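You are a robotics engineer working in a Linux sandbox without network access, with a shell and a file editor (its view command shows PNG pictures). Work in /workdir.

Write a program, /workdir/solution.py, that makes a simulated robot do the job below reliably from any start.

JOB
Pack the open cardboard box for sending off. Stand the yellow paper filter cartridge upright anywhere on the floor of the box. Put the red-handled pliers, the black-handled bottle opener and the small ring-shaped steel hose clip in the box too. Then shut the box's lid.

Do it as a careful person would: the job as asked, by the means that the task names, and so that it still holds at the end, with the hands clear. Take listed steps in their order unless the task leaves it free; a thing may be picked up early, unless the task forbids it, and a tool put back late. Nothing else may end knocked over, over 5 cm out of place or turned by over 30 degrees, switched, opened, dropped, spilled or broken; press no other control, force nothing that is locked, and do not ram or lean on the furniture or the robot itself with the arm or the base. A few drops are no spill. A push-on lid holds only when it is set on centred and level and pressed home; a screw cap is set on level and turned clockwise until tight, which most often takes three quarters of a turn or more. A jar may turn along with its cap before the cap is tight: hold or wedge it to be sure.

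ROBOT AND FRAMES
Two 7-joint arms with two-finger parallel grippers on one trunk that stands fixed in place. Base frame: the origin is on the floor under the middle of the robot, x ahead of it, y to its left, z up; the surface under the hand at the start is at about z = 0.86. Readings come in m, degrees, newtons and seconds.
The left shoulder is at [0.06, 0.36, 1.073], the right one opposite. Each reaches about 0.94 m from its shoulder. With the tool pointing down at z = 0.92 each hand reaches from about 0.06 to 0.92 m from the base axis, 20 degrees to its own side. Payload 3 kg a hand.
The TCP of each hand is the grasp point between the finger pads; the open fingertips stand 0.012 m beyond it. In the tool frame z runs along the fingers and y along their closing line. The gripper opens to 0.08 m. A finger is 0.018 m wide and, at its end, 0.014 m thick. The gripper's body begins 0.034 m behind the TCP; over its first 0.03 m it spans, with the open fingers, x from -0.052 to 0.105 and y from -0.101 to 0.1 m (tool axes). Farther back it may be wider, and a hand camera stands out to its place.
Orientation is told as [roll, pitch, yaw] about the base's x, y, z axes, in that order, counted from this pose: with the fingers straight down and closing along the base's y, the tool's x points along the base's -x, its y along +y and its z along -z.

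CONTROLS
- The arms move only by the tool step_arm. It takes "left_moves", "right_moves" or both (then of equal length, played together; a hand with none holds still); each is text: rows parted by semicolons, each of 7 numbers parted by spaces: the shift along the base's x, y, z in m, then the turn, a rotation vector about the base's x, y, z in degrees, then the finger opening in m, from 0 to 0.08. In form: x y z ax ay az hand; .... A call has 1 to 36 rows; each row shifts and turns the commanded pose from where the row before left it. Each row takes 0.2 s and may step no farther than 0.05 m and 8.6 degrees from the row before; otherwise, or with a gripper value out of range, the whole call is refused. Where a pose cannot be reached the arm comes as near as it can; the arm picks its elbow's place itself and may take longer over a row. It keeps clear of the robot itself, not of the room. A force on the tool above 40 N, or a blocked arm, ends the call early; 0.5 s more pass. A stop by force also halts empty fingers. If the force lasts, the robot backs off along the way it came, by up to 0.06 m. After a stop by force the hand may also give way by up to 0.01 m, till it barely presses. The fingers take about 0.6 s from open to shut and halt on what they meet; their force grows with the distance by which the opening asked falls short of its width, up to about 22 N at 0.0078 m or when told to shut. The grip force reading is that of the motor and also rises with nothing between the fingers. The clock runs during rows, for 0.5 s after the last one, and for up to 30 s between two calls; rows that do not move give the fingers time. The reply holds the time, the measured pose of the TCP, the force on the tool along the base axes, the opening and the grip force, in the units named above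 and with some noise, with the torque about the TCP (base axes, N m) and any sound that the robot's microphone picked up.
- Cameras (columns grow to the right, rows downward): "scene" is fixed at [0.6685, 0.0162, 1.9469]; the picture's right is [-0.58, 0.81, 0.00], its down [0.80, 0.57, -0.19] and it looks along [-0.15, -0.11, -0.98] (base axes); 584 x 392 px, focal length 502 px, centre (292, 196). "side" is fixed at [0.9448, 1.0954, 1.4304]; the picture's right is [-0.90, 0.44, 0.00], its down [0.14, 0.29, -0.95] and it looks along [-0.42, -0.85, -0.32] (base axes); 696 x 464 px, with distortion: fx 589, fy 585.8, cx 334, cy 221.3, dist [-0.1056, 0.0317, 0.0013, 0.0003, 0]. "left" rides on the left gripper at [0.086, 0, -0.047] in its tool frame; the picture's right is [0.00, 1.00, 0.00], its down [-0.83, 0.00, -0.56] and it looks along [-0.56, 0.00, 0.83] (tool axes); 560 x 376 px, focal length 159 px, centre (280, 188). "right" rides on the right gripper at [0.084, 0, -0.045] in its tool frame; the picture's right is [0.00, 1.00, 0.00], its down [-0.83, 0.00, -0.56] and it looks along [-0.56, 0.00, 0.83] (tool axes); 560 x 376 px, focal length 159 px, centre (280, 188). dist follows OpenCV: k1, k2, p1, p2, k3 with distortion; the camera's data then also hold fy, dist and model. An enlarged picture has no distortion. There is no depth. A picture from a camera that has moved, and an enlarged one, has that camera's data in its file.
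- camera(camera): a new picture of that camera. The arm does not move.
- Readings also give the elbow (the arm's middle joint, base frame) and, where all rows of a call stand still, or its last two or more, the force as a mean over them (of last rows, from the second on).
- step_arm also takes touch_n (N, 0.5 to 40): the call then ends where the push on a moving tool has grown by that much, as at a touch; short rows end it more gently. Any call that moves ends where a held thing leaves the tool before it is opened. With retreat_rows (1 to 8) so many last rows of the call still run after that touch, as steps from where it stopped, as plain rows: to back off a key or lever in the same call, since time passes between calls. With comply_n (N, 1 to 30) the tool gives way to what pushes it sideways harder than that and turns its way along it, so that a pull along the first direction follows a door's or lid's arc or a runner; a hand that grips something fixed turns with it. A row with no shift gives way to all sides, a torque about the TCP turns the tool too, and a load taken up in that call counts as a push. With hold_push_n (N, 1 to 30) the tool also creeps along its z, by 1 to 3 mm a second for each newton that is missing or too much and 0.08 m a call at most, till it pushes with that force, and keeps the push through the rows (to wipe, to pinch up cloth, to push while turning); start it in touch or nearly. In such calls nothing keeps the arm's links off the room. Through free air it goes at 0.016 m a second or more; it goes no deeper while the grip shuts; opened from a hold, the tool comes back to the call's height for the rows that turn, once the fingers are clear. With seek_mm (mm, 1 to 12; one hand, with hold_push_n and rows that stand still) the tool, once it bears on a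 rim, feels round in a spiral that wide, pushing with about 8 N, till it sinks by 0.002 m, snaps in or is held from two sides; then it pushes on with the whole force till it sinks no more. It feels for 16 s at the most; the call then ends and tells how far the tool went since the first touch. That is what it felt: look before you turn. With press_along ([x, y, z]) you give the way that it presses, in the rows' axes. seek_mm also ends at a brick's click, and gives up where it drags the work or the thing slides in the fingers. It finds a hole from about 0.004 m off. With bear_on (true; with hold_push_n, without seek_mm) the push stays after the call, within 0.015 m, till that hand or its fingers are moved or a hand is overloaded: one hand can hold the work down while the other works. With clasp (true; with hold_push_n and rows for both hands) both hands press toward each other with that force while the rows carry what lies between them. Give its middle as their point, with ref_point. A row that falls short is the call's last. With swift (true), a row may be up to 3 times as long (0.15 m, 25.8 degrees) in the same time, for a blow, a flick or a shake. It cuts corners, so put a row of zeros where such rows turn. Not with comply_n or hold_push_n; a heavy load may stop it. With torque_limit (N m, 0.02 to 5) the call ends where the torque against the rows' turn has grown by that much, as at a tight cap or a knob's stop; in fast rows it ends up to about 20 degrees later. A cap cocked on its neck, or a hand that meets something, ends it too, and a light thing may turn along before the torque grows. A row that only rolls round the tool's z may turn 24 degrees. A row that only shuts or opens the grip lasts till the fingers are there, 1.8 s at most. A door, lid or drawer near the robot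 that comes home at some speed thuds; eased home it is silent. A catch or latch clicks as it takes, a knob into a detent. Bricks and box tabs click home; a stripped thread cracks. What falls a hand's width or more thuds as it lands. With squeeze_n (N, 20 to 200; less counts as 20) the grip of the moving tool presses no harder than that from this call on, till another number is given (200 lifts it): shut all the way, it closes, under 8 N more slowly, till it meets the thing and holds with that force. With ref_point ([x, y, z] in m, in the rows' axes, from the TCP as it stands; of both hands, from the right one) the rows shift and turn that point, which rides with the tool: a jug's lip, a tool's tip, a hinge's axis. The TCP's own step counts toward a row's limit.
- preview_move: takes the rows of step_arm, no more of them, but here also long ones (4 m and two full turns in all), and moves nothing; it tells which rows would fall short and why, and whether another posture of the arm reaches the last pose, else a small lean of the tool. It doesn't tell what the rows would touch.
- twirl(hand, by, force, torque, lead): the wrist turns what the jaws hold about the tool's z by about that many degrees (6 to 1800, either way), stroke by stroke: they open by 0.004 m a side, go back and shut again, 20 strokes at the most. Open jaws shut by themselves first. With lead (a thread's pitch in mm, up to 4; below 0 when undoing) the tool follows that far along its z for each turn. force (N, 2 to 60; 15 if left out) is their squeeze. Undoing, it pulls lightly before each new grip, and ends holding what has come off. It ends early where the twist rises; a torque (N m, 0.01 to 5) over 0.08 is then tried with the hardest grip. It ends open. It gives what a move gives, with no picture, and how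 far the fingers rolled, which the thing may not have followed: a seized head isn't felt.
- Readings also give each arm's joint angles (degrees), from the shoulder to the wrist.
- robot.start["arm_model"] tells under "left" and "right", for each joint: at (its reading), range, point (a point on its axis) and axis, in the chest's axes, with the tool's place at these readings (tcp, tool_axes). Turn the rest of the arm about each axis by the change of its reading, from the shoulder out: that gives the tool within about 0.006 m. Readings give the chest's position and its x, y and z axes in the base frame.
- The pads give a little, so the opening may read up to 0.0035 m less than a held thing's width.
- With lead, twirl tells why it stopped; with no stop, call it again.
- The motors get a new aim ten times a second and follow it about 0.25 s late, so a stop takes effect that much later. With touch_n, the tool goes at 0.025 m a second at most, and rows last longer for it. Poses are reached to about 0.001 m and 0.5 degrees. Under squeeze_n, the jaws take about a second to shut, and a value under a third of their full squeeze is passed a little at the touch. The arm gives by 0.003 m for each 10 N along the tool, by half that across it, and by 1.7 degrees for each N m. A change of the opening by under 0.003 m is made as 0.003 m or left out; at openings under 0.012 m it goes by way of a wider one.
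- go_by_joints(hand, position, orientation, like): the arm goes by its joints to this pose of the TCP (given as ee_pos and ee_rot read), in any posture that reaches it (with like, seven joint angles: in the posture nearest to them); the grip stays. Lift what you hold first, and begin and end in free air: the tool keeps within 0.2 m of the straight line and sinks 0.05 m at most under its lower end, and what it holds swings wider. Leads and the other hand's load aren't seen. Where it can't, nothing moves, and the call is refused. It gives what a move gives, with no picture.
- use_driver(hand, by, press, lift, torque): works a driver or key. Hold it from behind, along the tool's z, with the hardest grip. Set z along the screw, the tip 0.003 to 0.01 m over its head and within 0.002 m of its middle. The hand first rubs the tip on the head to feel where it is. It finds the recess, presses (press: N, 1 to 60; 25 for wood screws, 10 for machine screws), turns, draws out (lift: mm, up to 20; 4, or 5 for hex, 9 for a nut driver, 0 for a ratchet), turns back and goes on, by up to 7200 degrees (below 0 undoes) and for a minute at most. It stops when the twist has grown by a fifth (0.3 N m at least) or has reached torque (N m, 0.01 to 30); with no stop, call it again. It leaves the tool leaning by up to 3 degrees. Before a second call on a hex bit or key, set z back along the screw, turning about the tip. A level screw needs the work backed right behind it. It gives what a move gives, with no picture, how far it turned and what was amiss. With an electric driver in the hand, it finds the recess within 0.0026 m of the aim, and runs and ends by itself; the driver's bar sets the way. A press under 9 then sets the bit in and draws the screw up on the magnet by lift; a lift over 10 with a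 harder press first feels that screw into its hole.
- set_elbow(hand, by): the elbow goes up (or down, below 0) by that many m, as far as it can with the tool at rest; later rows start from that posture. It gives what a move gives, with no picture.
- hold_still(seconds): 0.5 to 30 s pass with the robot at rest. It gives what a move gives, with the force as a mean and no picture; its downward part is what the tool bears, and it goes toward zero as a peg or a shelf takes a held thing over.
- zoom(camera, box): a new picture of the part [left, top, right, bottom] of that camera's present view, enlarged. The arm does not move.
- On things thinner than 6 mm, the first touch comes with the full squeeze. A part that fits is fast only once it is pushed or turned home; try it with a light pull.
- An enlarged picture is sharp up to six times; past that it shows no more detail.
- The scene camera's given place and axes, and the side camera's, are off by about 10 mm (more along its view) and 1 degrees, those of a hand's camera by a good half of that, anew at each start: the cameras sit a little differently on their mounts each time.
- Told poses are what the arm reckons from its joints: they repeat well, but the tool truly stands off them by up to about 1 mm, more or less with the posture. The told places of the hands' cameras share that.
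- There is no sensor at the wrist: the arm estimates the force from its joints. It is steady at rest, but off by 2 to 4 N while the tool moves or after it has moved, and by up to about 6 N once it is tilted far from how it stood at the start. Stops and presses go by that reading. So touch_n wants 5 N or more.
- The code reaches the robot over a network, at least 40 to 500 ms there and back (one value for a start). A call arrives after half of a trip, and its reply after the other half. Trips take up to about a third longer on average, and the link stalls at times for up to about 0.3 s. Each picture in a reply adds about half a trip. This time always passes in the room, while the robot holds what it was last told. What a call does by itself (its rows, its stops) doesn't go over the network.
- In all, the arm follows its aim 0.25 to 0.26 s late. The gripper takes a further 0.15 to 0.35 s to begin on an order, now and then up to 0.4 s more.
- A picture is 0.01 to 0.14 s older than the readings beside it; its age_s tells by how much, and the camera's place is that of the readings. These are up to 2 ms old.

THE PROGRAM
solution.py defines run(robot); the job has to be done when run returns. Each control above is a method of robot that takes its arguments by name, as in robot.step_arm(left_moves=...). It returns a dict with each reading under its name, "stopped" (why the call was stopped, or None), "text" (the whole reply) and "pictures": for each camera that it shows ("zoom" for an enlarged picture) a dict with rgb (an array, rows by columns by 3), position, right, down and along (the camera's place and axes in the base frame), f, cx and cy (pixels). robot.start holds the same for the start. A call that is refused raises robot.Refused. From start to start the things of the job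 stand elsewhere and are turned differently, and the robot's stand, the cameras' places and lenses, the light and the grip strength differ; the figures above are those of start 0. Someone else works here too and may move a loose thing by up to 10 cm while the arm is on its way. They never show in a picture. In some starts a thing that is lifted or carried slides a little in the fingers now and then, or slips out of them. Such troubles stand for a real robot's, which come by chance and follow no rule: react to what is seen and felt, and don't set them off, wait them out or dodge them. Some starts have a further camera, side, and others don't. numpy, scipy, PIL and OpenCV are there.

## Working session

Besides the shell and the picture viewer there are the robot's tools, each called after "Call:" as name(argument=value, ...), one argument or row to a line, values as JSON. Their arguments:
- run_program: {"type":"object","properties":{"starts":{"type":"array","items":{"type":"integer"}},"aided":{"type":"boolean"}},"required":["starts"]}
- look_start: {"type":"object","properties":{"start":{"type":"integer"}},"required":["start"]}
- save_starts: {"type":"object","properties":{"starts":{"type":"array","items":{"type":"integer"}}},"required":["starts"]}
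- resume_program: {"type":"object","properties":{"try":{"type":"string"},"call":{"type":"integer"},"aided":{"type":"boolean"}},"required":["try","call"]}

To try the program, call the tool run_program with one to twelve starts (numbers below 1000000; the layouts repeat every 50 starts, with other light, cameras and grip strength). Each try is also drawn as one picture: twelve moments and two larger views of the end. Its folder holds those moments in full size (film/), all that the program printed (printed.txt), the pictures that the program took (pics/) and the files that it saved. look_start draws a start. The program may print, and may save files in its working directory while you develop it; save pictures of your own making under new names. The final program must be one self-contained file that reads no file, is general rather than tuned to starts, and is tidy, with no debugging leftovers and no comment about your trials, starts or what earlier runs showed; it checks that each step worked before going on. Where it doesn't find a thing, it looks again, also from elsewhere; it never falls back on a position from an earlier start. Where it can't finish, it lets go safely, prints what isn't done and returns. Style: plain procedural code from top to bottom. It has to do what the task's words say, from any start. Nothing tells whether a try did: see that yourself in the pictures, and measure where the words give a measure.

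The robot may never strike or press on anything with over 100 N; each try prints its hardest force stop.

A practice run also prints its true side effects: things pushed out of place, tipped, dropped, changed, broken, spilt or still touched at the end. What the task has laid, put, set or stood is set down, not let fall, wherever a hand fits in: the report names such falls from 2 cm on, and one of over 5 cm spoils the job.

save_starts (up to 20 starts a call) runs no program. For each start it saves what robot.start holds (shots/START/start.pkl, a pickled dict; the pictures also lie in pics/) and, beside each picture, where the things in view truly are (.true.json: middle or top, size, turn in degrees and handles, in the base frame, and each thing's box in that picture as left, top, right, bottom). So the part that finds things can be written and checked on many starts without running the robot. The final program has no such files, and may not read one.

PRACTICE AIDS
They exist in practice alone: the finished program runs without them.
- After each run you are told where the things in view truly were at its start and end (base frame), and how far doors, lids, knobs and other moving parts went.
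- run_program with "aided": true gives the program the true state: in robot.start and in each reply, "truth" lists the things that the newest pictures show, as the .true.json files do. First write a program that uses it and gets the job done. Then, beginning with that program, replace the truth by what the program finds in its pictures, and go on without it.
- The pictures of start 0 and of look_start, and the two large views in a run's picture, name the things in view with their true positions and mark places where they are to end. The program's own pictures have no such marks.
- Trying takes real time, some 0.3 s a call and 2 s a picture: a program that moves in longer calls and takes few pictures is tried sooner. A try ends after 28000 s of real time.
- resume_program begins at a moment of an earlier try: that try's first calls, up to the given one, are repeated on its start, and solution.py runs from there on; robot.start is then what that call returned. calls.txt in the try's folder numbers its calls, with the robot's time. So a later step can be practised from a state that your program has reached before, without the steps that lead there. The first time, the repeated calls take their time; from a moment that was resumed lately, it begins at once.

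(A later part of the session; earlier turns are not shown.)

```bash
cd /workdir && cat src/a_head.py src/d_room.py src/e_plans.py
```

```text
"""Pack a filter cartridge, pliers, a bottle opener and a hose clip into a box and shut its lid.

The hand cameras are calibrated on the bench top, then the box and the things are found by
fitting their shapes to pictures. Each thing is looked at again just before it is gripped and
checked after it is put down. What no arm can take all the way is handed on by way of the bench.
Lengths are in m and angles in degrees. A pose is a pair (position, rotation matrix).
"""
import collections
import contextlib
import itertools

import cv2
import numpy as np
from scipy.optimize import least_squares, minimize
from scipy.spatial.transform import Rotation

X, Y, Z = np.eye(3)
BENCH = 0.86

# The box, in its own frame: x along the hinge, y toward the hinge, z as in the base frame.
BOX_X, BOX_BACK, BOX_FRONT = 0.118, 0.0715, -0.074
INNER_X, INNER_Y, INNER_FRONT = 0.115, 0.0685, -0.07
FLOOR, FRONT_RIM, RIM = BENCH + 0.002, BENCH + 0.058, BENCH + 0.062
HINGE = np.array([0, 0.0714, BENCH + 0.064])
LID, FLAP, CARD = 0.1385, 0.036, 0.003
LID_X, FLAP_ROOT_X, FLAP_EDGE_X = 0.1145, 0.108, 0.096
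FLAP_TUCKED = 100.0

FILTER_RADIUS, FILTER_HEIGHT = 0.022, 0.05
CLIP_RADIUS = 0.0205


class Failed(Exception):
    """A step that did not work."""


class Missing(Failed):
    """A search that found nothing."""


# ---------------------------------------------------------------- geometry

def turn(axis, degrees):
    return Rotation.from_rotvec(np.asarray(axis, float) * np.radians(degrees)).as_matrix()


def heading(degrees):
    return np.array([np.cos(np.radians(degrees)), np.sin(np.radians(degrees)), 0.0])


def bearing(vector):
    return np.degrees(np.arctan2(vector[1], vector[0]))


def wrap(degrees, period=360):
    return (degrees + period / 2) % period - period / 2


def lattice(*axes):
    """All points of a grid, one to a row."""
    return np.stack(np.meshgrid(*axes, indexing='ij'), -1).reshape(-1, len(axes))


def spaced(start, end, step):
    return np.linspace(start, end, int(np.ceil(np.linalg.norm(np.subtract(end, start)) / step)) + 1)


def compose(outer, inner):
    return outer[0] + outer[1] @ inner[0], outer[1] @ inner[1]


def inverse(pose):
    return -pose[1].T @ pose[0], pose[1].T


def shifted(pose, shift):
    return pose[0] + shift, pose[1]


def placed(pose, points):
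    return np.asarray(points) @ pose[1].T + pose[0]


def box_frame(box):
    return np.array([box['x'], box['y'], 0]), turn(Z, box['yaw'])


def from_box(box, points):
    return placed(box_frame(box), points)


def to_box(box, points):
    return placed(inverse(box_frame(box)), points)


def over_box(box, points, margin=0.0):
    return (np.abs(to_box(box, points)[..., :2]) < [INNER_X - margin, INNER_Y - margin]).all(-1)


def card_direction(degrees):
    """The way, in the box's frame, that a card points which is raised so far from lying shut."""
    return np.array([0, -np.cos(np.radians(degrees)), np.sin(np.radians(degrees))])


def lid_edge(lid):
    return HINGE + LID * card_direction(lid)


def flap_edge(lid, flap):
    return lid_edge(lid) + FLAP * card_direction(lid - flap)


# ---------------------------------------------------------------- room for the arm

DOWN = np.diag([-1.0, 1, -1])
SIDE = {'left': 1, 'right': -1}
UPPER_ARM, FOREARM, ELBOW_BEND, WRIST_BACK, WRIST_ASIDE = 0.3266, 0.3928, 0.0825, 0.207, 0.088
MOST_STRETCH, MOST_TWIST = 0.69, 148
AMPLE = 0.03
BARRED = 100.0
HEIGHT = {'filter': FILTER_HEIGHT, 'pliers': 0.016, 'opener': 0.023, 'clip': 0.012}


def tool_axes(yaw, lean=(0, 0, 0)):
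    return Rotation.from_rotvec(np.radians(lean)).as_matrix() @ turn(Z, yaw) @ DOWN


def yaw_and_lean(axes):
    """The inverse of tool_axes: a turn about the vertical, then a level rotation vector."""
    axis = np.cross(axes[:, 2], Z)
    lean = axis * np.arctan2(np.linalg.norm(axis), -axes[2, 2]) / max(np.linalg.norm(axis), 1e-9)
    return bearing(-Rotation.from_rotvec(-lean).apply(axes[:, 0])), np.degrees(lean)


def twist(world, hand, pose):
    """How far the last joint stands from the middle of its range."""
    return wrap(yaw_and_lean(pose[1])[0] - bearing(pose[0] - world['shoulder'][hand]) + 45 * SIDE[hand])


def wrist_centre(world, hand, pose):
    behind = pose[0] - WRIST_BACK * pose[1][:, 2]
    inward = (world['shoulder'][hand] - behind) * [1, 1, 0]
    inward -= (inward @ pose[1][:, 2]) * pose[1][:, 2]
    return behind + WRIST_ASIDE * inward / np.linalg.norm(inward)


def stretch(world, hand, pose):
    return np.linalg.norm(wrist_centre(world, hand, pose) - world['shoulder'][hand])


def strain(world, hand, pose):
    """How awkward a pose is for an arm; BARRED or more out of its reach."""
    length, angle = stretch(world, hand, pose), abs(twist(world, hand, pose))
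    refused = any(hand == other and np.allclose(pose[0], position, atol=0.03) and np.allclose(pose[1], axes, atol=0.15)
                  for other, (position, axes) in world['unreached'])
    excess = max(0, 100 * (length - MOST_STRETCH), angle - MOST_TWIST)
    if refused or excess or length < 0.22 or pose[1][2, 2] > -0.55:
        return BARRED + excess
    return 0.4 * max(0, length - 0.65) / 0.04 + 0.4 * max(0, angle - 120) / 30 + 0.1 * angle / 150


def block(x, y, z, radius=0.0):
    """A prism: a block over these ranges, widened by the radius in its own x-y plane."""
    spans = np.array([x, y, z], float)
    return spans.mean(1), np.eye(3), np.ptp(spans, axis=1) / 2, radius


def bar(start, end, across, half_width, radius):
    """A prism from one point to another, round in the plane square to across."""
    along = (end - start) / np.linalg.norm(end - start)
    across = across - (across @ along) * along
    across /= np.linalg.norm(across)
    half = np.array([np.linalg.norm(end - start) / 2, 0, half_width])
    return (start + end) / 2, np.stack([along, np.cross(across, along), across], 1), half, radius


def moved(pose, prisms):
    return [(*compose(pose, (middle, axes)), half, radius) for middle, axes, half, radius in prisms]


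HAND = [block((-0.02, 0.02), (-0.094, 0.094), (-0.04, -0.032)),
        block((-0.026, 0.026), (-0.1, 0.1), (-0.046, -0.04)),
        block((-0.032, 0.032), (-0.104, 0.104), (-0.105, -0.046)),
        block((-0.052, -0.03), (-0.018, 0.018), (-0.082, -0.044)),
        block((0.03, 0.11), (-0.025, 0.025), (-0.1, -0.051)),
        block((0, 0), (-0.06, 0.06), (-0.16, -0.11), 0.032),
        block((0, 0), (0, 0), (-0.21, -0.1), 0.048)]
FINGER = [(0.009, 0.0155, (-0.008, 0.012)), (0.0105, 0.021, (-0.02, -0.008)), (0.0105, 0.026, (-0.034, -0.02))]


def finger_prisms(pose, opening):
    return moved(pose, [block((-width, width), (side * opening / 2, side * (opening / 2 + depth)), span)
                        for width, depth, span in FINGER for side in (-1, 1)])


def link_prisms(world, hand, pose):
    """The wrist and the forearm, with the elbow up."""
    shoulder, wrist = world['shoulder'][hand], wrist_centre(world, hand, pose)
    length = np.linalg.norm(wrist - shoulder)
    along, across = (wrist - shoulder) / length, heading(bearing(wrist - shoulder) - 90)
    ahead = min((UPPER_ARM ** 2 - FOREARM ** 2 + length ** 2) / (2 * length), UPPER_ARM)
    elbow = shoulder + ahead * along + np.sqrt(UPPER_ARM ** 2 - ahead ** 2) * np.cross(across, along)
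    elbow += ELBOW_BEND * np.cross(across, wrist - elbow) / FOREARM
    inner = 0.035 * SIDE[hand] * across
    return [bar(pose[0] - WRIST_BACK * pose[1][:, 2], wrist, across, 0.06, 0.052),
            bar(wrist + inner, elbow + inner, across, 0.095, 0.056)]


def thing_prisms(name, frame):
    height = (0, HEIGHT[name])
    if name == 'pliers':
        parts = [block((-0.08, -0.01), (-0.021, 0.021), height, 0.007),
                 block((-0.01, 0.012), (-0.016, 0.016), height, 0.007),
                 block((0.02, 0.078), (0, 0), height, 0.0125)]
    elif name == 'opener':
        parts = [block((-0.06, 0.012), (0, 0), height, 0.0105), block((0.04, 0.058), (-0.01, 0.01), height, 0.01),
                 block((0.012, 0.04), (0, 0), height, 0.007)]
    else:
        parts = [block((0, 0), (0, 0), height, FILTER_RADIUS if name == 'filter' else CLIP_RADIUS + 0.004)]
    return moved(frame, parts)


def thing_frame(thing):
    """The pose of a thing's foot; the filter's z runs along its axis."""
    if thing['name'] == 'filter' and thing['lying']:
        foot = thing['at'] + FILTER_RADIUS * Z - FILTER_HEIGHT / 2 * heading(thing['yaw'])
        return foot, turn(Z, thing['yaw']) @ turn(Y, 90)
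    return thing['at'], turn(Z, thing['yaw'])


def thing_points(thing):
    flat = lattice(np.arange(-0.09, 0.095, 0.003), np.arange(-0.03, 0.031, 0.003))
    flat = flat[stroke_distance(flat, OUTLINES[thing['name']]) < 0.0015]
    levels = spaced(0.006, HEIGHT[thing['name']], 0.011)
    return placed(thing_frame(thing), np.vstack([np.insert(flat, 2, z, axis=1) for z in levels]))


def lid_section(lid, flap):
    reach = np.append(np.arange(0, 0.03, 0.002), spaced(0.03, LID, 0.008))
    return np.vstack([HINGE + reach[:, None] * card_direction(lid), spaced(lid_edge(lid), flap_edge(lid, flap), 0.006)])


def box_points(box):
    """Points on the walls, and on both faces of the lid with a margin for the doubt about its angle."""
    xs, ys = spaced(-INNER_X, INNER_X, 0.003), spaced(INNER_FRONT, INNER_Y, 0.004)
    depths = np.array([0, 0.006, 0.014, 0.024, 0.036, 0.05])
    cards = np.vstack([lid_section(box['lid'], box['flap']) + 0.004 * card_direction(box['lid'] - 90),
                       lid_section(box['lid'] + 3, box['flap'])[15:]])
    return from_box(box, np.vstack([lattice(xs, [BOX_FRONT, INNER_FRONT], FRONT_RIM - depths),
                                    lattice(xs, [INNER_Y], RIM - depths),
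                                    lattice([-BOX_X, -INNER_X, INNER_X, BOX_X], ys, RIM - depths),
                                    (cards[:, None] + xs[:, None] * X).reshape(-1, 3)]))


def obstacles(world, but=None, names=HEIGHT, with_box=True):
    """Points on the box and the things, as three rows."""
    parts = [thing_points(thing) for name, thing in world['things'].items() if name != but and name in names]
    parts += [box_points(world['box'])] if with_box and world['box'] else []
    return np.ascontiguousarray(np.vstack(parts + [np.zeros((0, 3))]).T)


def gap(prisms, points):
    """The least distance between the prisms and the points, or AMPLE; below 0 where they meet."""
    least = AMPLE
    for middle, axes, half, radius in prisms:
        extent = np.abs(axes) @ (half + [radius, radius, 0]) + max(least, 0)
        near = points[:, (np.abs(points - middle[:, None]) < extent[:, None]).all(0)]
        if near.size:
            beyond = np.abs(axes.T @ (near - middle[:, None])) - half[:, None]
            aside = np.hypot(*np.maximum(beyond[:2], 0)) + np.minimum(beyond[:2].max(0), 0) - radius
            outside = np.hypot(np.maximum(aside, 0), np.maximum(beyond[2], 0))
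            least = min(least, (outside + np.minimum(np.maximum(aside, beyond[2]), 0)).min())
    return least


def lowest(prisms):
    return min(middle[2] - np.abs(axes[2]) @ half - radius * np.linalg.norm(axes[2, :2])
               for middle, axes, half, radius in prisms)


def arm_gap(world, hand, pose, opening, points):
    body = moved(pose, HAND) + link_prisms(world, hand, pose)
    return min(gap(finger_prisms(pose, opening) + body, points), lowest(body) - BENCH)


def crowding(distance, wanted):
    """The cost of a gap that is less than wanted."""
    return max(0, 1 - distance / wanted) ** 2 + BARRED * (np.clip(1.5 - distance / 0.001, 0, None))

# ---------------------------------------------------------------- choosing grips and places

HOVER, NEAR = 0.07, 0.035
OPEN, SHUT, PLAY = 0.08, 0.0, 0.006
DETOUR = 1.5
# Ways in to a grip: how much flatter than the tool's axis, and from how far. A leaning hand can pass under the lid.
APPROACHES = [(1, 0.035), (1, 0.105), (2, 0.105)]
ROUND = ('filter', 'clip')


def make_grip(x, z, width, cost, flip=0, pitch=0):
    """A way to hold a thing: the tool's pose in the thing's frame, and the width between the pads."""
    deeper = max(0, 0.012 * (np.cos(np.radians(pitch)) - 1) + 0.009 * abs(np.sin(np.radians(pitch))))
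    return {'pose': (np.array([x, 0, z + deeper]), tool_axes(flip) @ turn(Y, pitch)), 'width': width,
            'cost': cost + min(abs(pitch), 45) / 80, 'packs': cost == 0}


def bar_grips(z, spots):
    return [make_grip(x, z, width, cost + 0.2 * (pitch != 0), flip, pitch)
            for x, width, cost in spots for flip in (0, 180) for pitch in (0, 28, -28, 42, -42)]


RIGHTING = [make_grip(0, 0.036, 0.044, 0.2, 0, pitch) for pitch in (38, -38)]
GRIPS = {'filter': [make_grip(0, 0.044, 0.044, 0, 0, pitch) for pitch in (0, 25, -25)] + RIGHTING
                   + [make_grip(0, 0.025, 0.044, 2, 0, pitch) for pitch in (90, -90)],
         'pliers': bar_grips(0.0135, [(0.003, 0.048, 0), (-0.007, 0.05, 0.5)]),
         'opener': bar_grips(0.015, [(-0.013, 0.021, 0), (-0.028, 0.022, 0.6), (0.002, 0.018, 0.6)]),
         'clip': [make_grip(0, 0.015, 0.045, 0.2 * (abs(pitch) > 30), 0, pitch)
                  for pitch in (0, 28, -28, 31, -31, 42, -42)]}

# Where each thing goes (x, y, yaw and roll in the box's frame; or the mirror image), and how far it may stray.
SLOTS = {'filter': (0.063, 0.022, 0, 0, 0.008), 'pliers': (0.002, -0.007, -31, 6, 0.02),
         'opener': (-0.041, -0.027, -18, 2, 0.03), 'clip': (-0.028, 0.012, 0, 0, 0.06)}


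# Where the fingertips come down to rake a thing, best first: so far along it and so far behind its middle.
RAKE_SPOTS = {'filter': [(0, 0.028), (0, 0.016), (0, 0.008)], 'pliers': [(0, 0.035), (-0.035, 0)],
              'opener': [(-0.013, 0.016), (-0.013, 0.009), (0.05, 0)], 'clip': [(0, 0.03), (0, 0)]}
# Things are only moved to within this range ahead of the robot, well inside the bench's edge.
SAFE_X = (0.51, 0.7)


def has_fallen(thing):
    """Whether the filter lies on its side, or the clip stands on its edge."""
    return thing['lying'] == (thing['name'] == 'filter')


def like_frames(thing):
    """The frames in which a thing may be taken, with costs for touching the clip's screw or upending the filter."""
    name, frame = thing['name'], thing_frame(thing)
    spins = [0] if name not in ROUND else range(0, 360, 180 if has_fallen(thing) else 12)
    frames = [(compose(frame, (np.zeros(3), turn(Z, spin))), 0.8 * (name == 'clip' and abs(wrap(spin, 180)) > 25))
              for spin in spins]
    if name == 'filter' and thing['lying']:
        frames += [(compose(other, (FILTER_HEIGHT * Z, turn(Y, 180))), 10) for other, _ in frames]
    return frames


def backed(pose, distance):
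    return shifted(pose, -distance * pose[1][:, 2])


def cheapest(options, extra):
    """Of (cost, option) pairs, the one that is cheapest with an extra cost, which is worked out only as needed."""
    best = (BARRED, None)
    for cost, option in sorted(options, key=lambda pair: pair[0]):
        if cost >= best[0]:
            break
        best = min(best, (cost + extra(option), option), key=lambda pair: pair[0])
    return best


def pick_gap(world, hand, pick, points):
    """The room that the fingers have to shut, and the arm on its way down; the search ends where there is none."""
    shifts = np.vstack([spaced(np.zeros(3), pick['hover'][0] - pick['pose'][0], 0.015),
                        pick['hover'][0] - pick['pose'][0] + np.outer([0.03, 0.06, 0.1, 0.14], Z)])
    between = block((-0.009, 0.009), pick['opening'] * np.array([-0.5, 0.5]), (-0.034, 0.012))
    least = gap(moved(pick['pose'], [between]), points)
    for shift in shifts:
        if least < 0.001:
            break
        least = min(least, arm_gap(world, hand, shifted(pick['pose'], shift), pick['opening'], points))
    return least


def best_pick(world, hand, thing, grip, points):
    """The cost of taking a thing by a grip, and how: the opening, the pose and two poses on the way to it."""
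    def extra(pick):
        least = pick_gap(world, hand, pick, points)
        return 3 * crowding(least, 0.015) if least > 0.003 else BARRED

    options = []
    width = grip['width'] + 2 * PLIERS_PIVOT[0] * np.radians(thing.get('spread', 0))
    for frame, spin_cost in like_frames(thing):
        pose = compose(frame, grip['pose'])
        for flatten, beyond in APPROACHES[:1 if pose[1][2, 2] < -0.95 else None]:
            back = -pose[1][:, 2] * [flatten, flatten, 1]
            back /= np.linalg.norm(back)
            near = NEAR * (1 + (thing['name'] == 'filter' and thing['lying'])) / max(back[2], 0.5)
            way = {'hover': shifted(pose, (near + beyond) * back), 'near': shifted(pose, near * back), 'pose': pose}
            cost = (grip['cost'] + spin_cost + 0.3 * flatten * (beyond > HOVER)
                    + max(strain(world, hand, way[key]) for key in ('hover', 'pose')))
            options += [(cost + narrow, dict(way, opening=min(width + play, OPEN)))
                        for play, narrow in ((0.034, 0), (0.016, 0.4))]
    return cheapest(options, extra)


def best_packing(world, hand, name, grip, first=None):
    """The cost, the tool's pose and the spot for putting a held thing in the box, near a first spot if given.

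    A spot is the thing's x, y and yaw in the box, and its lift and roll when it is let go: the
    gripper's body is longer than the box is wide, so it has to stay above the rim and off the lid.
    """
    box, side = world['box'], world['side']
    everything = obstacles(world, name)
    tall = obstacles(world, name, ['filter'])
    flat = obstacles(world, name, ['pliers', 'opener', 'clip'], False)
    slot_x, slot_y, slot_yaw, slot_roll, stray = SLOTS[name]

    def frames(spot):
        lying = compose(box_frame(box), (np.array([spot[0], spot[1], FLOOR]), turn(Z, spot[2])))
        held = lying if name == 'filter' else compose(lying, (spot[3] * Z, turn(X, spot[4])))
        return lying, compose(held, grip['pose'])

    def effort(spot):
        lying, pose = frames(spot)
        off_slot = np.hypot(spot[0] - side * slot_x, spot[1] - slot_y)
        return (max(strain(world, hand, pose), strain(world, hand, shifted(pose, HOVER * Z)))
                + (off_slot / stray) ** 2 + 10 * BARRED * (not over_box(box, lying[0], 0.02))
                + (name != 'filter') * (10 * abs(spot[3]) + (spot[4] / 25) ** 2))

    def tightness(spot):
        lying, pose = frames(spot)
        outline = thing_prisms(name, lying)
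        overlap = np.clip(1 - gap(outline[:1], flat) / 0.005, 0, 3)
        fall = {'filter': 0, 'clip': spot[3] - 0.002 * overlap}.get(name, spot[3])
        return (1.5 * crowding(gap(finger_prisms(pose, grip['width'] + PLAY), everything), 0.008)
                + 2.5 * crowding(gap(moved(pose, HAND), everything), 0.006)
                + 2 * crowding(gap(link_prisms(world, hand, pose), tall), 0.015)
                + 2 * crowding(gap(outline, tall), 0.009 if name == 'pliers' else 0.012)
                + (0.02 if name == 'clip' else 0.5) * overlap + (max(0, fall - 0.0205) / 0.003) ** 2)

    if first is None:
        yaws = range(0, 360, 15) if name in ROUND else [90 + side * (slot_yaw - 90)]
        spots = [(x, slot_y - nearer, yaw, 0.025 if name == 'clip' else 0.022, side * slot_roll)
                 for x in (slot_x, 0, -slot_x) for nearer in (0, stray / 2) for yaw in yaws]
        options = [(effort(spot), spot) for spot in spots]
        first = cheapest(options, tightness)[1] or min(options)[1]
        if effort(first) >= BARRED:
            return BARRED, None, None
    spot, fit = polish(lambda trial: effort(trial) + tightness(trial), first, [0.003, 0.002, 2, 0.001, 1], 200)
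    return -fit, frames(spot)[1], tuple(spot)


def best_set_down(world, plan):
    """The cost and the tool's pose for setting a held thing on free bench, from where it can be packed."""
    name, hand, grip = plan['name'], plan['hand'], plan['grip']
    points = obstacles(world, name)
    lying = name == 'filter' and grip['pose'][1][2, 2] > -0.5
    outline = thing_points({'name': name, 'at': np.zeros(3), 'yaw': 0, 'lying': False})[::7]
    sequels = [(0, packer, other) for packer in SIDE for other in RIGHTING] if lying else plan['packings']
    options = []
    for x, y, yaw in lattice(np.arange(*SAFE_X, 0.03), np.arange(-0.15, 0.31, 0.03), range(0, 360, 30)):
        thing = {'name': name, 'at': np.array([x, y, BENCH]), 'yaw': yaw, 'lying': lying}
        room = bench_room(world, placed((thing['at'], turn(Z, yaw)), outline)).min()
        pose = compose(thing_frame(thing), grip['pose'])
        if room < 0.008 or strain(world, hand, pose) >= BARRED:
            continue
        cost = strain(world, hand, shifted(pose, HOVER * Z)) + 2 * crowding(room, 0.045)
        for packing, packer, other in sequels:
            facing = bearing(thing['at'] - world['shoulder'][packer]) if name in ROUND and not lying else yaw
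            later = compose(thing_frame(dict(thing, yaw=facing)), other['pose'])
            onward = min(packing + 2 * strain(world, packer, backed(later, HOVER)), 10)
            options.append((cost + onward + other['cost'], (pose, packer, later)))

    def extra(option):
        pose, packer, later = option
        mine = min(arm_gap(world, hand, shifted(pose, up * Z), grip['width'] + 0.02, points) for up in (0, 0.05, 0.1))
        return 2 * crowding(mine, 0.02) + min(2 * crowding(arm_gap(world, packer, later, 0.07, points), 0.025), 10)

    cost, option = cheapest(options, extra)
    return cost, option and option[0]


def bench_room(world, points):
    """How far the points are from anything but bare bench."""
    cells = np.round((points[:, :2] - SHARED_AREA[::2]) / ROOM_CELL).astype(int)
    return world['room'][tuple(np.clip(cells, 0, np.array(world['room'].shape) - 1).T)]


def best_rake(world, thing):
    """The hand, its pose and the shift for raking a thing away from the box with shut, leaning fingers."""
    name, box, at = thing['name'], world['box'], thing['at']
    everything, walls = obstacles(world, name), obstacles(world, name, [])
    outward = bearing(at - from_box(box, np.clip(to_box(box, at), [-BOX_X, BOX_FRONT, 0], [BOX_X, BOX_BACK, 0])))
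    options = []
    for swing, length in itertools.product(range(-75, 76, 15), (0.09, 0.06, 0.035)):
        yaw = outward + swing
        shift = length * heading(yaw)
        outline = thing_prisms(name, shifted(thing_frame(thing), shift))
        if not min(at[0], SAFE_X[0]) <= at[0] + shift[0] <= max(at[0], SAFE_X[1]) or gap(outline, walls) < 0.003:
            continue
        way = ((swing / 60) ** 2 - 20 * length - 30 * min(gap(outline, everything), 0.01)
               - 20 * min(bench_room(world, np.array([at + shift]))[0], 0.05))
        for hand, flip, lean, (rank, (along, behind)) in itertools.product(SIDE, (0, 180), (15, 28, 42),
                                                                           enumerate(RAKE_SPOTS[name])):
            axes = tool_axes(yaw + flip, lean * heading(yaw + 90))
            edge = at + along * heading(thing['yaw']) - behind * heading(yaw) + 0.003 * Z
            pose = edge - axes @ [0.009 if flip else -0.009, 0, 0.012], axes
            cost = max(strain(world, hand, shifted(pose, HOVER * Z + step)) for step in (0, shift))
            options.append((4 + way + cost + 0.5 * rank + lean / 200, (hand, pose, shift)))

    def extra(option):
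        hand, pose, shift = option
        steps = [(up * Z, everything) for up in spaced(0, 0.1, 0.02)] + [(k * shift, walls) for k in (0.3, 0.6, 1)]
        least = AMPLE
        for step, points in steps:
            least = min(least, arm_gap(world, hand, shifted(pose, step), SHUT, points)) if least > 0 else least
        return crowding(least, 0.008)

    return cheapest(options, extra)[1]


def plan_move(world, thing, detour):
    """The hand, grip and pose to take a thing by, and whether it goes straight to the box.

    The detour is the cost of setting it down on the way.
    """
    name = thing['name']
    points = obstacles(world, name)
    packings, plans = [], []
    for hand, grip in itertools.product(SIDE, GRIPS[name]):
        packing, _, spot = best_packing(world, hand, name, grip) if grip['packs'] else (BARRED, None, None)
        packings += [(packing, hand, grip)] * int(packing < BARRED)
        cost, pick = best_pick(world, hand, thing, grip, points)
        if pick:
            plans.append((cost, packing, dict(pick, hand=hand, grip=grip, spot=spot)))
    indirect = detour + min([BARRED] + [packing for packing, _, _ in packings])
    cost, packing, plan = min(plans, key=lambda plan: plan[0] + min(plan[1], indirect), default=(BARRED, BARRED, None))
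    if cost + min(packing, indirect) >= BARRED:
        raise Failed(f'no hand has room to move the {name}')
    return dict(plan, name=name, lying=thing['lying'], packings=packings, direct=packing < indirect,
                cost=cost + min(packing, indirect))


def move_cost(world, name):
    try:
        return plan_move(world, world['things'][name], DETOUR)['cost']
    except (Failed, KeyError):
        return BARRED


def choose_side(world):
    """The end of the box for the filter with which the filter and the pliers are easiest to pack."""
    return min((1, -1), key=lambda side: sum(move_cost(dict(world, side=side), name) for name in ('filter', 'pliers')))
```

```bash
cd /workdir && cat src/f_moves.py src/h_job.py
```

```text
# ---------------------------------------------------------------- moving and looking

TOUCH = 7
LOWEST_CARRY = 0.94
# A held thing is gripped only so far, so that the fingers don't snap shut and flick it away if it slips.
SQUEEZE = 0.0085


def tool_pose(world, hand):
    readings = world['readings']
    axes = Rotation.from_euler('xyz', readings[f'{hand}_ee_rot'], degrees=True).as_matrix() @ DOWN
    return np.array(readings[f'{hand}_ee_pos']), axes


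def opening_of(world, hand):
    return world['readings'][f'{hand}_opening']


def holding(world, hand):
    return world['held'] is not None and world['held']['hand'] == hand


def load_prisms(world, hand, pose):
    held = world['held']
    return thing_prisms(held['name'], compose(pose, inverse(held['grip']['pose']))) if holding(world, hand) else []


def held_thing(world, ground):
    """The held thing as it would be on the ground level under the hand."""
    held = world['held']
    at, axes = compose(tool_pose(world, held['hand']), inverse(held['grip']['pose']))
    tipped = held['name'] == 'filter' and axes[2, 2] < 0.5
    at = at + tipped * FILTER_HEIGHT / 2 * axes[:, 2]
    yaw, lying = bearing(axes[:, 0]), held['lying']
    if held['name'] == 'filter':
        yaw, lying = bearing(axes[:, 2]) * tipped, tipped
    return {'name': held['name'], 'at': np.append(at[:2], ground), 'yaw': yaw, 'lying': lying, 'score': 1.0}


def check_held(world, hand):
    held, lost = world['held'], 'left the tool' in (world['readings']['stopped'] or '')
    if holding(world, hand) and (lost or opening_of(world, hand) < held['grip']['width'] - 0.6 * SQUEEZE):
        world['last seen'][held['name']], world['held'] = held_thing(world, BENCH), None
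        raise Failed(f"the {held['name']} slipped out of the fingers")


def set_opening(world, hand, opening):
    world['asked'][hand] = min(opening, OPEN)
    for _ in range(3):
        world['readings'] = world['robot'].step_arm(**{f'{hand}_moves': f"0 0 0 0 0 0 {world['asked'][hand]:.4f}"})
        if not world['readings']['stopped']:
            break


def follow(world, hand, way, step, **options):
    """Move through the poses in steps no longer than this; tells why the arm stopped early, if it did."""
    rows = []
    for start, end in itertools.pairwise([tool_pose(world, hand)] + way):
        change = np.append(end[0] - start[0], np.degrees(Rotation.from_matrix(end[1] @ start[1].T).as_rotvec()))
        count = int(np.ceil(max(np.linalg.norm(change[:3]) / step, np.linalg.norm(change[3:]) / 8, 1)))
        rows += [' '.join(f'{value:.5f}' for value in (*change / count, world['asked'][hand]))] * count
    for first in range(0, len(rows), 36):
        moves = {f'{hand}_moves': ';'.join(rows[first:first + 36])}
        if f'{hand} hand would fall short' in world['robot'].preview_move(**moves):
            world['unreached'].append((hand, way[-1]))
            raise Failed(f'the {hand} arm cannot reach a pose')
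        world['readings'] = world['robot'].step_arm(**moves, **options)
        check_held(world, hand)
        if world['readings']['stopped']:
            return world['readings']['stopped']
    return None


def go_in(world, hand, way, step):
    """Feel the way into a tight place, noting where it began; tells why the arm stopped early, if it did."""
    world['way out'] = world['way out'] or (hand, tool_pose(world, hand))
    return follow(world, hand, way, step, touch_n=TOUCH)


def back_out(world):
    """Leave a tight place, with the fingers as they are."""
    if world['way out']:
        hand, pose = world['way out']
        follow(world, hand, [pose], 0.015)
        world['way out'] = None


def keep_elbow_up(world, hand):
    """Raise the elbow where it has drifted to one side."""
    shoulder = world['shoulder'][hand]
    across = heading(bearing(tool_pose(world, hand)[0] - shoulder) + 90)
    if abs((world['readings'][f'{hand}_elbow'] - shoulder) @ across) > 0.06:
        world['readings'] = world['robot'].set_elbow(hand=hand, by=0.2)


def within_reach(world, hand, pose):
    """The pose, drawn toward the shoulder as far as is needed to reach it."""
    inward = 0.004 * heading(bearing(world['shoulder'][hand] - pose[0]))
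    while stretch(world, hand, pose) > MOST_STRETCH:
        pose = shifted(pose, inward)
    return pose


def route(world, hand, start, goal, level):
    """Poses that lead up to the level, across and down, with the last joint staying within its range."""
    first, last = (np.hstack([pose[0], twist(world, hand, pose), yaw_and_lean(pose[1])[1]]) for pose in (start, goal))
    high_first, high_last = first.copy(), last.copy()
    high_first[2], high_last[2] = max(first[2], level), max(last[2], level)
    way = []
    for a, b in itertools.pairwise([first, high_first, high_last, last]):
        count = int(np.ceil(max(np.linalg.norm((b - a)[:3]) / 0.03, np.linalg.norm((b - a)[3:]) / 6)))
        for values in np.linspace(a, b, count + 1)[1:]:
            yaw = values[3] + bearing(values[:3] - world['shoulder'][hand]) - 45 * SIDE[hand]
            way.append(within_reach(world, hand, (values[:3], tool_axes(yaw, values[4:]))))
    return way


def cross_over(world, hand, goal, opening):
    """Go to a pose by the lowest way that is clear; empty fingers take this opening."""
    back_out(world)
    held = world['held'] if holding(world, hand) else None
    points = obstacles(world)
    width = opening_of(world, hand) if held else max(opening, opening_of(world, hand))

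    def room(pose):
        return min(arm_gap(world, hand, pose, width, points), gap(load_prisms(world, hand, pose), points))

    start = tool_pose(world, hand)
    wanted = min(0.025, room(start), room(goal)) - 0.003
    levels = list(np.arange(LOWEST_CARRY, 1.25, 0.03))
    if np.linalg.norm(goal[0] - start[0]) < 0.03:
        levels.insert(0, 0)
    best = (-np.inf, None)
    for level in levels:
        way = route(world, hand, start, goal, level)
        best = max(best, (min(map(room, way), default=AMPLE), way), key=lambda pair: pair[0])
        if best[0] >= wanted:
            break
    if best[0] < min(wanted, 0.003):
        world['unreached'].append((hand, goal))
        raise Failed(f'the {hand} arm has no clear way')
    if not held:
        world['asked'][hand] = opening
    stopped = follow(world, hand, best[1], 0.016 if held else 0.04)
    if stopped:
        raise Failed(f'the {hand} arm stopped on its way: {stopped}')
    keep_elbow_up(world, hand)


def park(world, hands):
    """Take those of these hands that are over the bench up and out to their own sides."""
    for hand in sorted(world['out'] & set(hands)):
        cross_over(world, hand, (np.array([0.4, 0.56 * SIDE[hand], 1.25]), tool_axes(0)), OPEN)
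        world['out'].remove(hand)


def travel(world, hand, goal, opening=OPEN):
    """Go to a pose, with the other arm out of the way."""
    park(world, set(SIDE) - {hand})
    world['out'].add(hand)
    cross_over(world, hand, goal, opening)


def look(world, hand, points=None):
    """A picture from a hand's camera, with the parts that block its view; with points, enlarged to hold just these."""
    pose = tool_pose(world, hand)
    if points is None:
        pic = world['robot'].camera(camera=hand)['pictures'][hand]
    else:
        lens = world['lens'][hand]
        position, axes = compose(pose, lens['mount'])
        pixels = project(dict(lens, position=position, right=axes[:, 0], down=axes[:, 1], along=axes[:, 2]), points)
        size = np.array(lens['rgb'].shape[1::-1])
        low = np.clip(pixels.min(0) - 4, 0, size - 60)
        high = np.clip(pixels.max(0) + 4, low + 60, size)
        pic = world['robot'].zoom(camera=hand, box=[int(value) for value in (*low, *high)])['pictures']['zoom']
    prisms = finger_prisms(pose, opening_of(world, hand)) + moved(pose, HAND[:3]) + load_prisms(world, hand, pose)
    blind = [placed((middle, axes), lattice(*[[-1, 1]] * 3) * (half + [radius, radius, 0] + 0.003))
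             for middle, axes, half, radius in prisms]
    return dict(balanced(remount(pic, world['mounting'][hand]), world['gains'][hand]), blind=blind)


def corners(area, z=BENCH + 0.01):
    return lattice(area[:2], area[2:], [z])


def nearest_hand(world, point):
    return min(SIDE, key=lambda hand: np.linalg.norm(world['shoulder'][hand] - point))


def go_and_face(world, hand, target, turned_by, slant, distance):
    """Put the upright hand where its camera sees the target from so far and so much off the vertical."""
    yaw = bearing(target - world['shoulder'][hand]) + turned_by
    eye = target + distance * (np.cos(np.radians(slant)) * Z - np.sin(np.radians(slant)) * heading(yaw))
    pose = shifted((eye, tool_axes(yaw)), -tool_axes(yaw) @ world['lens'][hand]['mount'][0])
    travel(world, hand, within_reach(world, hand, pose))

# ---------------------------------------------------------------- packing

def spin_between(before, now):
    """How far a thing has turned, where that matters to the fingers."""
    return wrap(now['yaw'] - before['yaw']) * (now['name'] not in ROUND or has_fallen(now))


def has_moved(before, now):
    return (np.linalg.norm(now['at'] - before['at']) > 0.008 or now['lying'] != before['lying']
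            or abs(now.get('spread', 0) - before.get('spread', 0)) > 4 or abs(spin_between(before, now)) > 10)


def approach(world, name, detour):
    """Bring the open fingers close over a thing, planning anew until it is seen where it was thought to be.

    It is measured from the hover, and seen to be still there just before the fingers go round it.
    Once a search has found it in the same place, the close looks are no longer needed.
    """
    confirmed = False
    for _ in range(6):
        before = world['things'][name]
        plan = plan_move(world, before, detour)
        hand = plan['hand']
        world['room'] = None if plan['direct'] else free_bench(world, hand)
        travel(world, hand, plan['hover'], plan['opening'])
        if note(world, close_look(world, hand, before)) or confirmed:
            now = world['things'][name]
            change = compose((now['at'], turn(Z, spin_between(before, now))), (-before['at'], np.eye(3)))
            plan.update({key: compose(change, plan[key]) for key in ('hover', 'near', 'pose')})
            if has_moved(before, now) or pick_gap(world, hand, plan, obstacles(world, name)) < 0.002:
                continue
            if not go_in(world, hand, [plan['hover'], plan['near']], 0.01):
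                last = close_look(world, hand, now)
                if confirmed or (last['score'] > 0.3 and np.linalg.norm(last['at'] - now['at']) < 0.016):
                    return plan
        forget(world, name)
        search(world, name)
        confirmed = not has_moved(before, world['things'][name])
    raise Failed(f'the {name} does not stay in its place')


def take(world, plan):
    """Go the rest of the way down, grip the thing, check its width and lift it."""
    hand, name = plan['hand'], plan['name']
    forget(world, name)
    if go_in(world, hand, [plan['pose']], 0.01):
        raise Failed(f'the fingers met something on their way to the {name}')
    set_opening(world, hand, SHUT)
    if abs(opening_of(world, hand) - plan['grip']['width']) > (0.012 if name == 'clip' else 0.007):
        set_opening(world, hand, plan['opening'])
        raise Failed(f'the grip on the {name} failed')
    world['held'] = dict(plan, grip=dict(plan['grip'], width=opening_of(world, hand)))
    world['asked'][hand] = opening_of(world, hand) - SQUEEZE
    back_out(world)


def release(world, ground):
    """Note where the thing is, ease the grip so that it slides down the pads, open just enough and back out."""
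    hand, name = world['held']['hand'], world['held']['name']
    world['things'][name], world['held'] = held_thing(world, ground), None
    for opening in opening_of(world, hand) + np.array([0.001, PLAY]):
        set_opening(world, hand, opening)
    back_out(world)


def lower_and_release(world, pose, ground):
    """Lower the held thing to the pose, or till it touches just short of that, and let go."""
    hand, name = world['held']['hand'], world['held']['name']
    follow(world, hand, [shifted(pose, HOVER * Z)], 0.015)
    if not go_in(world, hand, [shifted(pose, 0.012 * Z)], 0.01):
        follow(world, hand, [shifted(pose, -0.0007 * Z)], 0.003, touch_n=TOUCH)
    if tool_pose(world, hand)[0][2] > pose[0][2] + 0.012:
        world['unreached'].append((hand, pose))
        raise Failed(f'the {name} met something on its way down')
    release(world, ground)


def set_down(world):
    """Set the held thing down on free bench, or else where it was taken from."""
    held = world['held']
    pose = (best_set_down(world, held)[1] if world['room'] is not None else None) or held['pose']
    travel(world, held['hand'], shifted(pose, HOVER * Z))
    lower_and_release(world, pose, FLOOR if over_box(world['box'], pose[0]) else BENCH)


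def packing_pose(world, spot):
    held = world['held']
    cost, pose, spot = best_packing(world, held['hand'], held['name'], held['grip'], spot)
    if cost >= BARRED:
        raise Failed(f"there is no room for the {held['name']} in the box")
    return pose, spot


def put_in_box(world):
    """Carry the held thing over the box, measure the box from there, put the thing in and look at the result."""
    hand, name = world['held']['hand'], world['held']['name']
    pose, spot = packing_pose(world, world['held']['spot'])
    travel(world, hand, shifted(pose, 0.1 * Z))
    if name not in ROUND and abs(opening_of(world, hand) - world['held']['grip']['width']) > 0.0008:
        raise Failed(f'the {name} slid in the fingers')
    recheck_box(world, look(world, hand))
    lower_and_release(world, packing_pose(world, spot)[0], FLOOR)
    check_contents(world)


def unpacked(world):
    """The things that are not in the box, or not upright if they have to be."""
    packed = [name for name, thing in world['things'].items()
              if is_inside(thing) and not (name == 'filter' and thing['lying'])]
    return [name for name in HEIGHT if name not in packed]


def first_to_move(world, name):
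    """The thing itself or, if it is hemmed in, the easiest of the fewest things that have to make room for it."""
    loose = [other for other in unpacked(world) if other != name]
    for count in range(len(loose) + 1):
        for away in itertools.combinations(loose, count):
            rest = {other: thing for other, thing in world['things'].items() if other not in away}
            if move_cost(dict(world, things=rest), name) < BARRED:
                cost, first = min([(move_cost(world, other), other) for other in away], default=(0, name))
                if cost < BARRED:
                    return first
    return None


def rake(world, name):
    """Draw a thing that lies too close to the box for any grip out into the open."""
    thing = world['things'][name]
    if is_inside(thing) or not over_box(world['box'], thing['at'], -0.13):
        return
    world['room'] = free_bench(world, box_hand(world))
    plan = best_rake(world, thing)
    if plan:
        hand, pose, shift = plan
        travel(world, hand, shifted(pose, HOVER * Z), SHUT)
        forget(world, name)
        go_in(world, hand, [pose], 0.005)
        follow(world, hand, [shifted(tool_pose(world, hand), shift)], 0.005, touch_n=2 * TOUCH)
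        world['way out'] = hand, shifted(tool_pose(world, hand), HOVER * Z)
        back_out(world)


def next_thing(world):
    """The first thing that is not packed; before the pliers, the filter if it stands in their way and can be moved."""
    name = unpacked(world)[0]
    if name == 'pliers':
        slot = [world['side'] * SLOTS['filter'][0], SLOTS['filter'][1]]
        if np.linalg.norm(to_box(world['box'], world['things']['filter']['at'])[:2] - slot) > 0.018:
            if move_cost(world, 'filter') < 6:
                return 'filter'
            world['side'] = choose_side(world)
    return name


def pack(world):
    """Put the things in the box one by one, going over what went wrong. A thing out of turn is first set aside."""
    detours, setbacks = dict.fromkeys(HEIGHT, DETOUR), collections.Counter()
    for _ in range(50):
        try:
            if world['held']:
                set_down(world)
            if world['box']['score'] < BOX_FITS or not world['side']:
                measure_box(world)
                world['side'] = world['side'] or choose_side(world)
            if not unpacked(world):
                return
            name = next_thing(world)
            if name not in world['things']:
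                search(world, name)
                continue
            first = first_to_move(world, name)
            if not first:
                if not world['unreached']:
                    rake(world, name)
                world['unreached'].clear()
                raise Failed(f'no hand has room to move the {name}')
            aside = first != name and detours[first] == DETOUR
            name = first
            take(world, approach(world, name, -1 if aside else detours[name]))
            if world['held']['direct']:
                put_in_box(world)
            else:
                detours[name] *= 2
                set_down(world)
        except Failed as trouble:
            print(trouble)
            setbacks[str(trouble)] += 1
            if setbacks[str(trouble)] >= (2 if isinstance(trouble, Missing) else 7):
                raise
    raise Failed('too many attempts went wrong')


# ---------------------------------------------------------------- shutting the lid

def pushing_poses(world, hand, points):
    """Poses of the upright hand, its fingers side by side along the hinge, at points in the box's frame."""
    ways = [[(from_box(world['box'], point), tool_axes(world['box']['yaw'] + facing)) for point in points]
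            for facing in (90, -90)]
    return min(ways, key=lambda way: max(abs(twist(world, hand, pose)) for pose in way))


def behind_edge(lid):
    """Where the TCP is when the side of the fingers meets the lid's free edge."""
    return lid_edge(lid) + CARD / 2 * card_direction(lid + 90) + [0, 0.0095, 0.006]


def from_behind(lid, end):
    """The way of the TCP that pushes the lid's free edge from one angle to another."""
    return [behind_edge(lid) + 0.015 * Y] + [behind_edge(angle) for angle in spaced(lid, end, 3)]


def on_lid(lid):
    """Where the TCP is when the fingertips meet the lid's outside."""
    return HINGE + (LID - 0.014) * card_direction(lid) + CARD / 2 * card_direction(lid + 90) + [0, 0.009, 0.012]


def push_along(world, points, leave, force=15):
    """Come down with shut fingers to the first point, push along the rest, and leave by this shift."""
    hand = box_hand(world)
    way = pushing_poses(world, hand, points)
    travel(world, hand, within_reach(world, hand, shifted(way[0], 0.06 * Z)), SHUT)
    follow(world, hand, way[:1], 0.015)
    follow(world, hand, way[1:], 0.006, touch_n=force)
    away = shifted(tool_pose(world, hand), box_frame(world['box'])[1] @ leave)
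    follow(world, hand, [away, within_reach(world, hand, shifted(away, 0.06 * Z))], 0.015)


def raise_lid(world):
    """Push the lid from behind till it stands nearly upright."""
    lid = world['box']['lid']
    push_along(world, from_behind(lid, 100), 0.01 * Y)
    world['box']['lid'] = 100.0


def fold_flap(world):
    """Press the flap's edge down along its arc to its stop."""
    box = world['box']
    tips = [lid_edge(box['lid']) + (FLAP - 0.003) * card_direction(box['lid'] - angle) + 0.0135 * Z
            for angle in spaced(min(box['flap'], 90), FLAP_TUCKED + 12, 5)]
    push_along(world, [tips[0] + 0.012 * Z] + tips, 0.01 * Z, TOUCH)
    box['flap'] = FLAP_TUCKED


def lower_lid(world):
    """Push the lid over and down till it lies on the box."""
    lid = world['box']['lid']
    points = from_behind(lid, 85) if lid > 85 else [on_lid(lid + 6)]
    push_along(world, points + [on_lid(angle) for angle in spaced(min(lid, 80), -1, 3)], 0.01 * Z)
    world['box']['lid'] = 0.0


def shut_lid(world):
    for _ in range(10):
        try:
            measure_box(world)
            box = world['box']
            if box['lid'] < 3:
                return
            if box['lid'] > 107:
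                raise_lid(world)
            elif box['flap'] < 88 and box['lid'] > 60:
                fold_flap(world)
            else:
                lower_lid(world)
        except Failed as trouble:
            print(trouble)
    raise Failed('the lid would not shut')


# ---------------------------------------------------------------- the job

def let_go(world):
    """Lower what is still held straight down till it touches, and let go of it."""
    hand = world['held']['hand']
    pose = tool_pose(world, hand)
    go_in(world, hand, [shifted(pose, (BENCH + 0.016 - pose[0][2]) * Z)], 0.01)
    release(world, BENCH)


def run(robot):
    world = new_world(robot)
    try:
        survey(world)
        pack(world)
        shut_lid(world)
        print('The box is packed and shut.')
    except (Failed, robot.Refused) as trouble:
        print(f"Stopped: {trouble}. Not packed: {', '.join(unpacked(world)) or 'nothing'}. The lid is not shut.")
    for step in (set_down, let_go):
        with contextlib.suppress(Failed, robot.Refused):
            if world['held']:
                step(world)
    for hand in SIDE:
        with contextlib.suppress(Failed, robot.Refused):
            park(world, [hand])
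```

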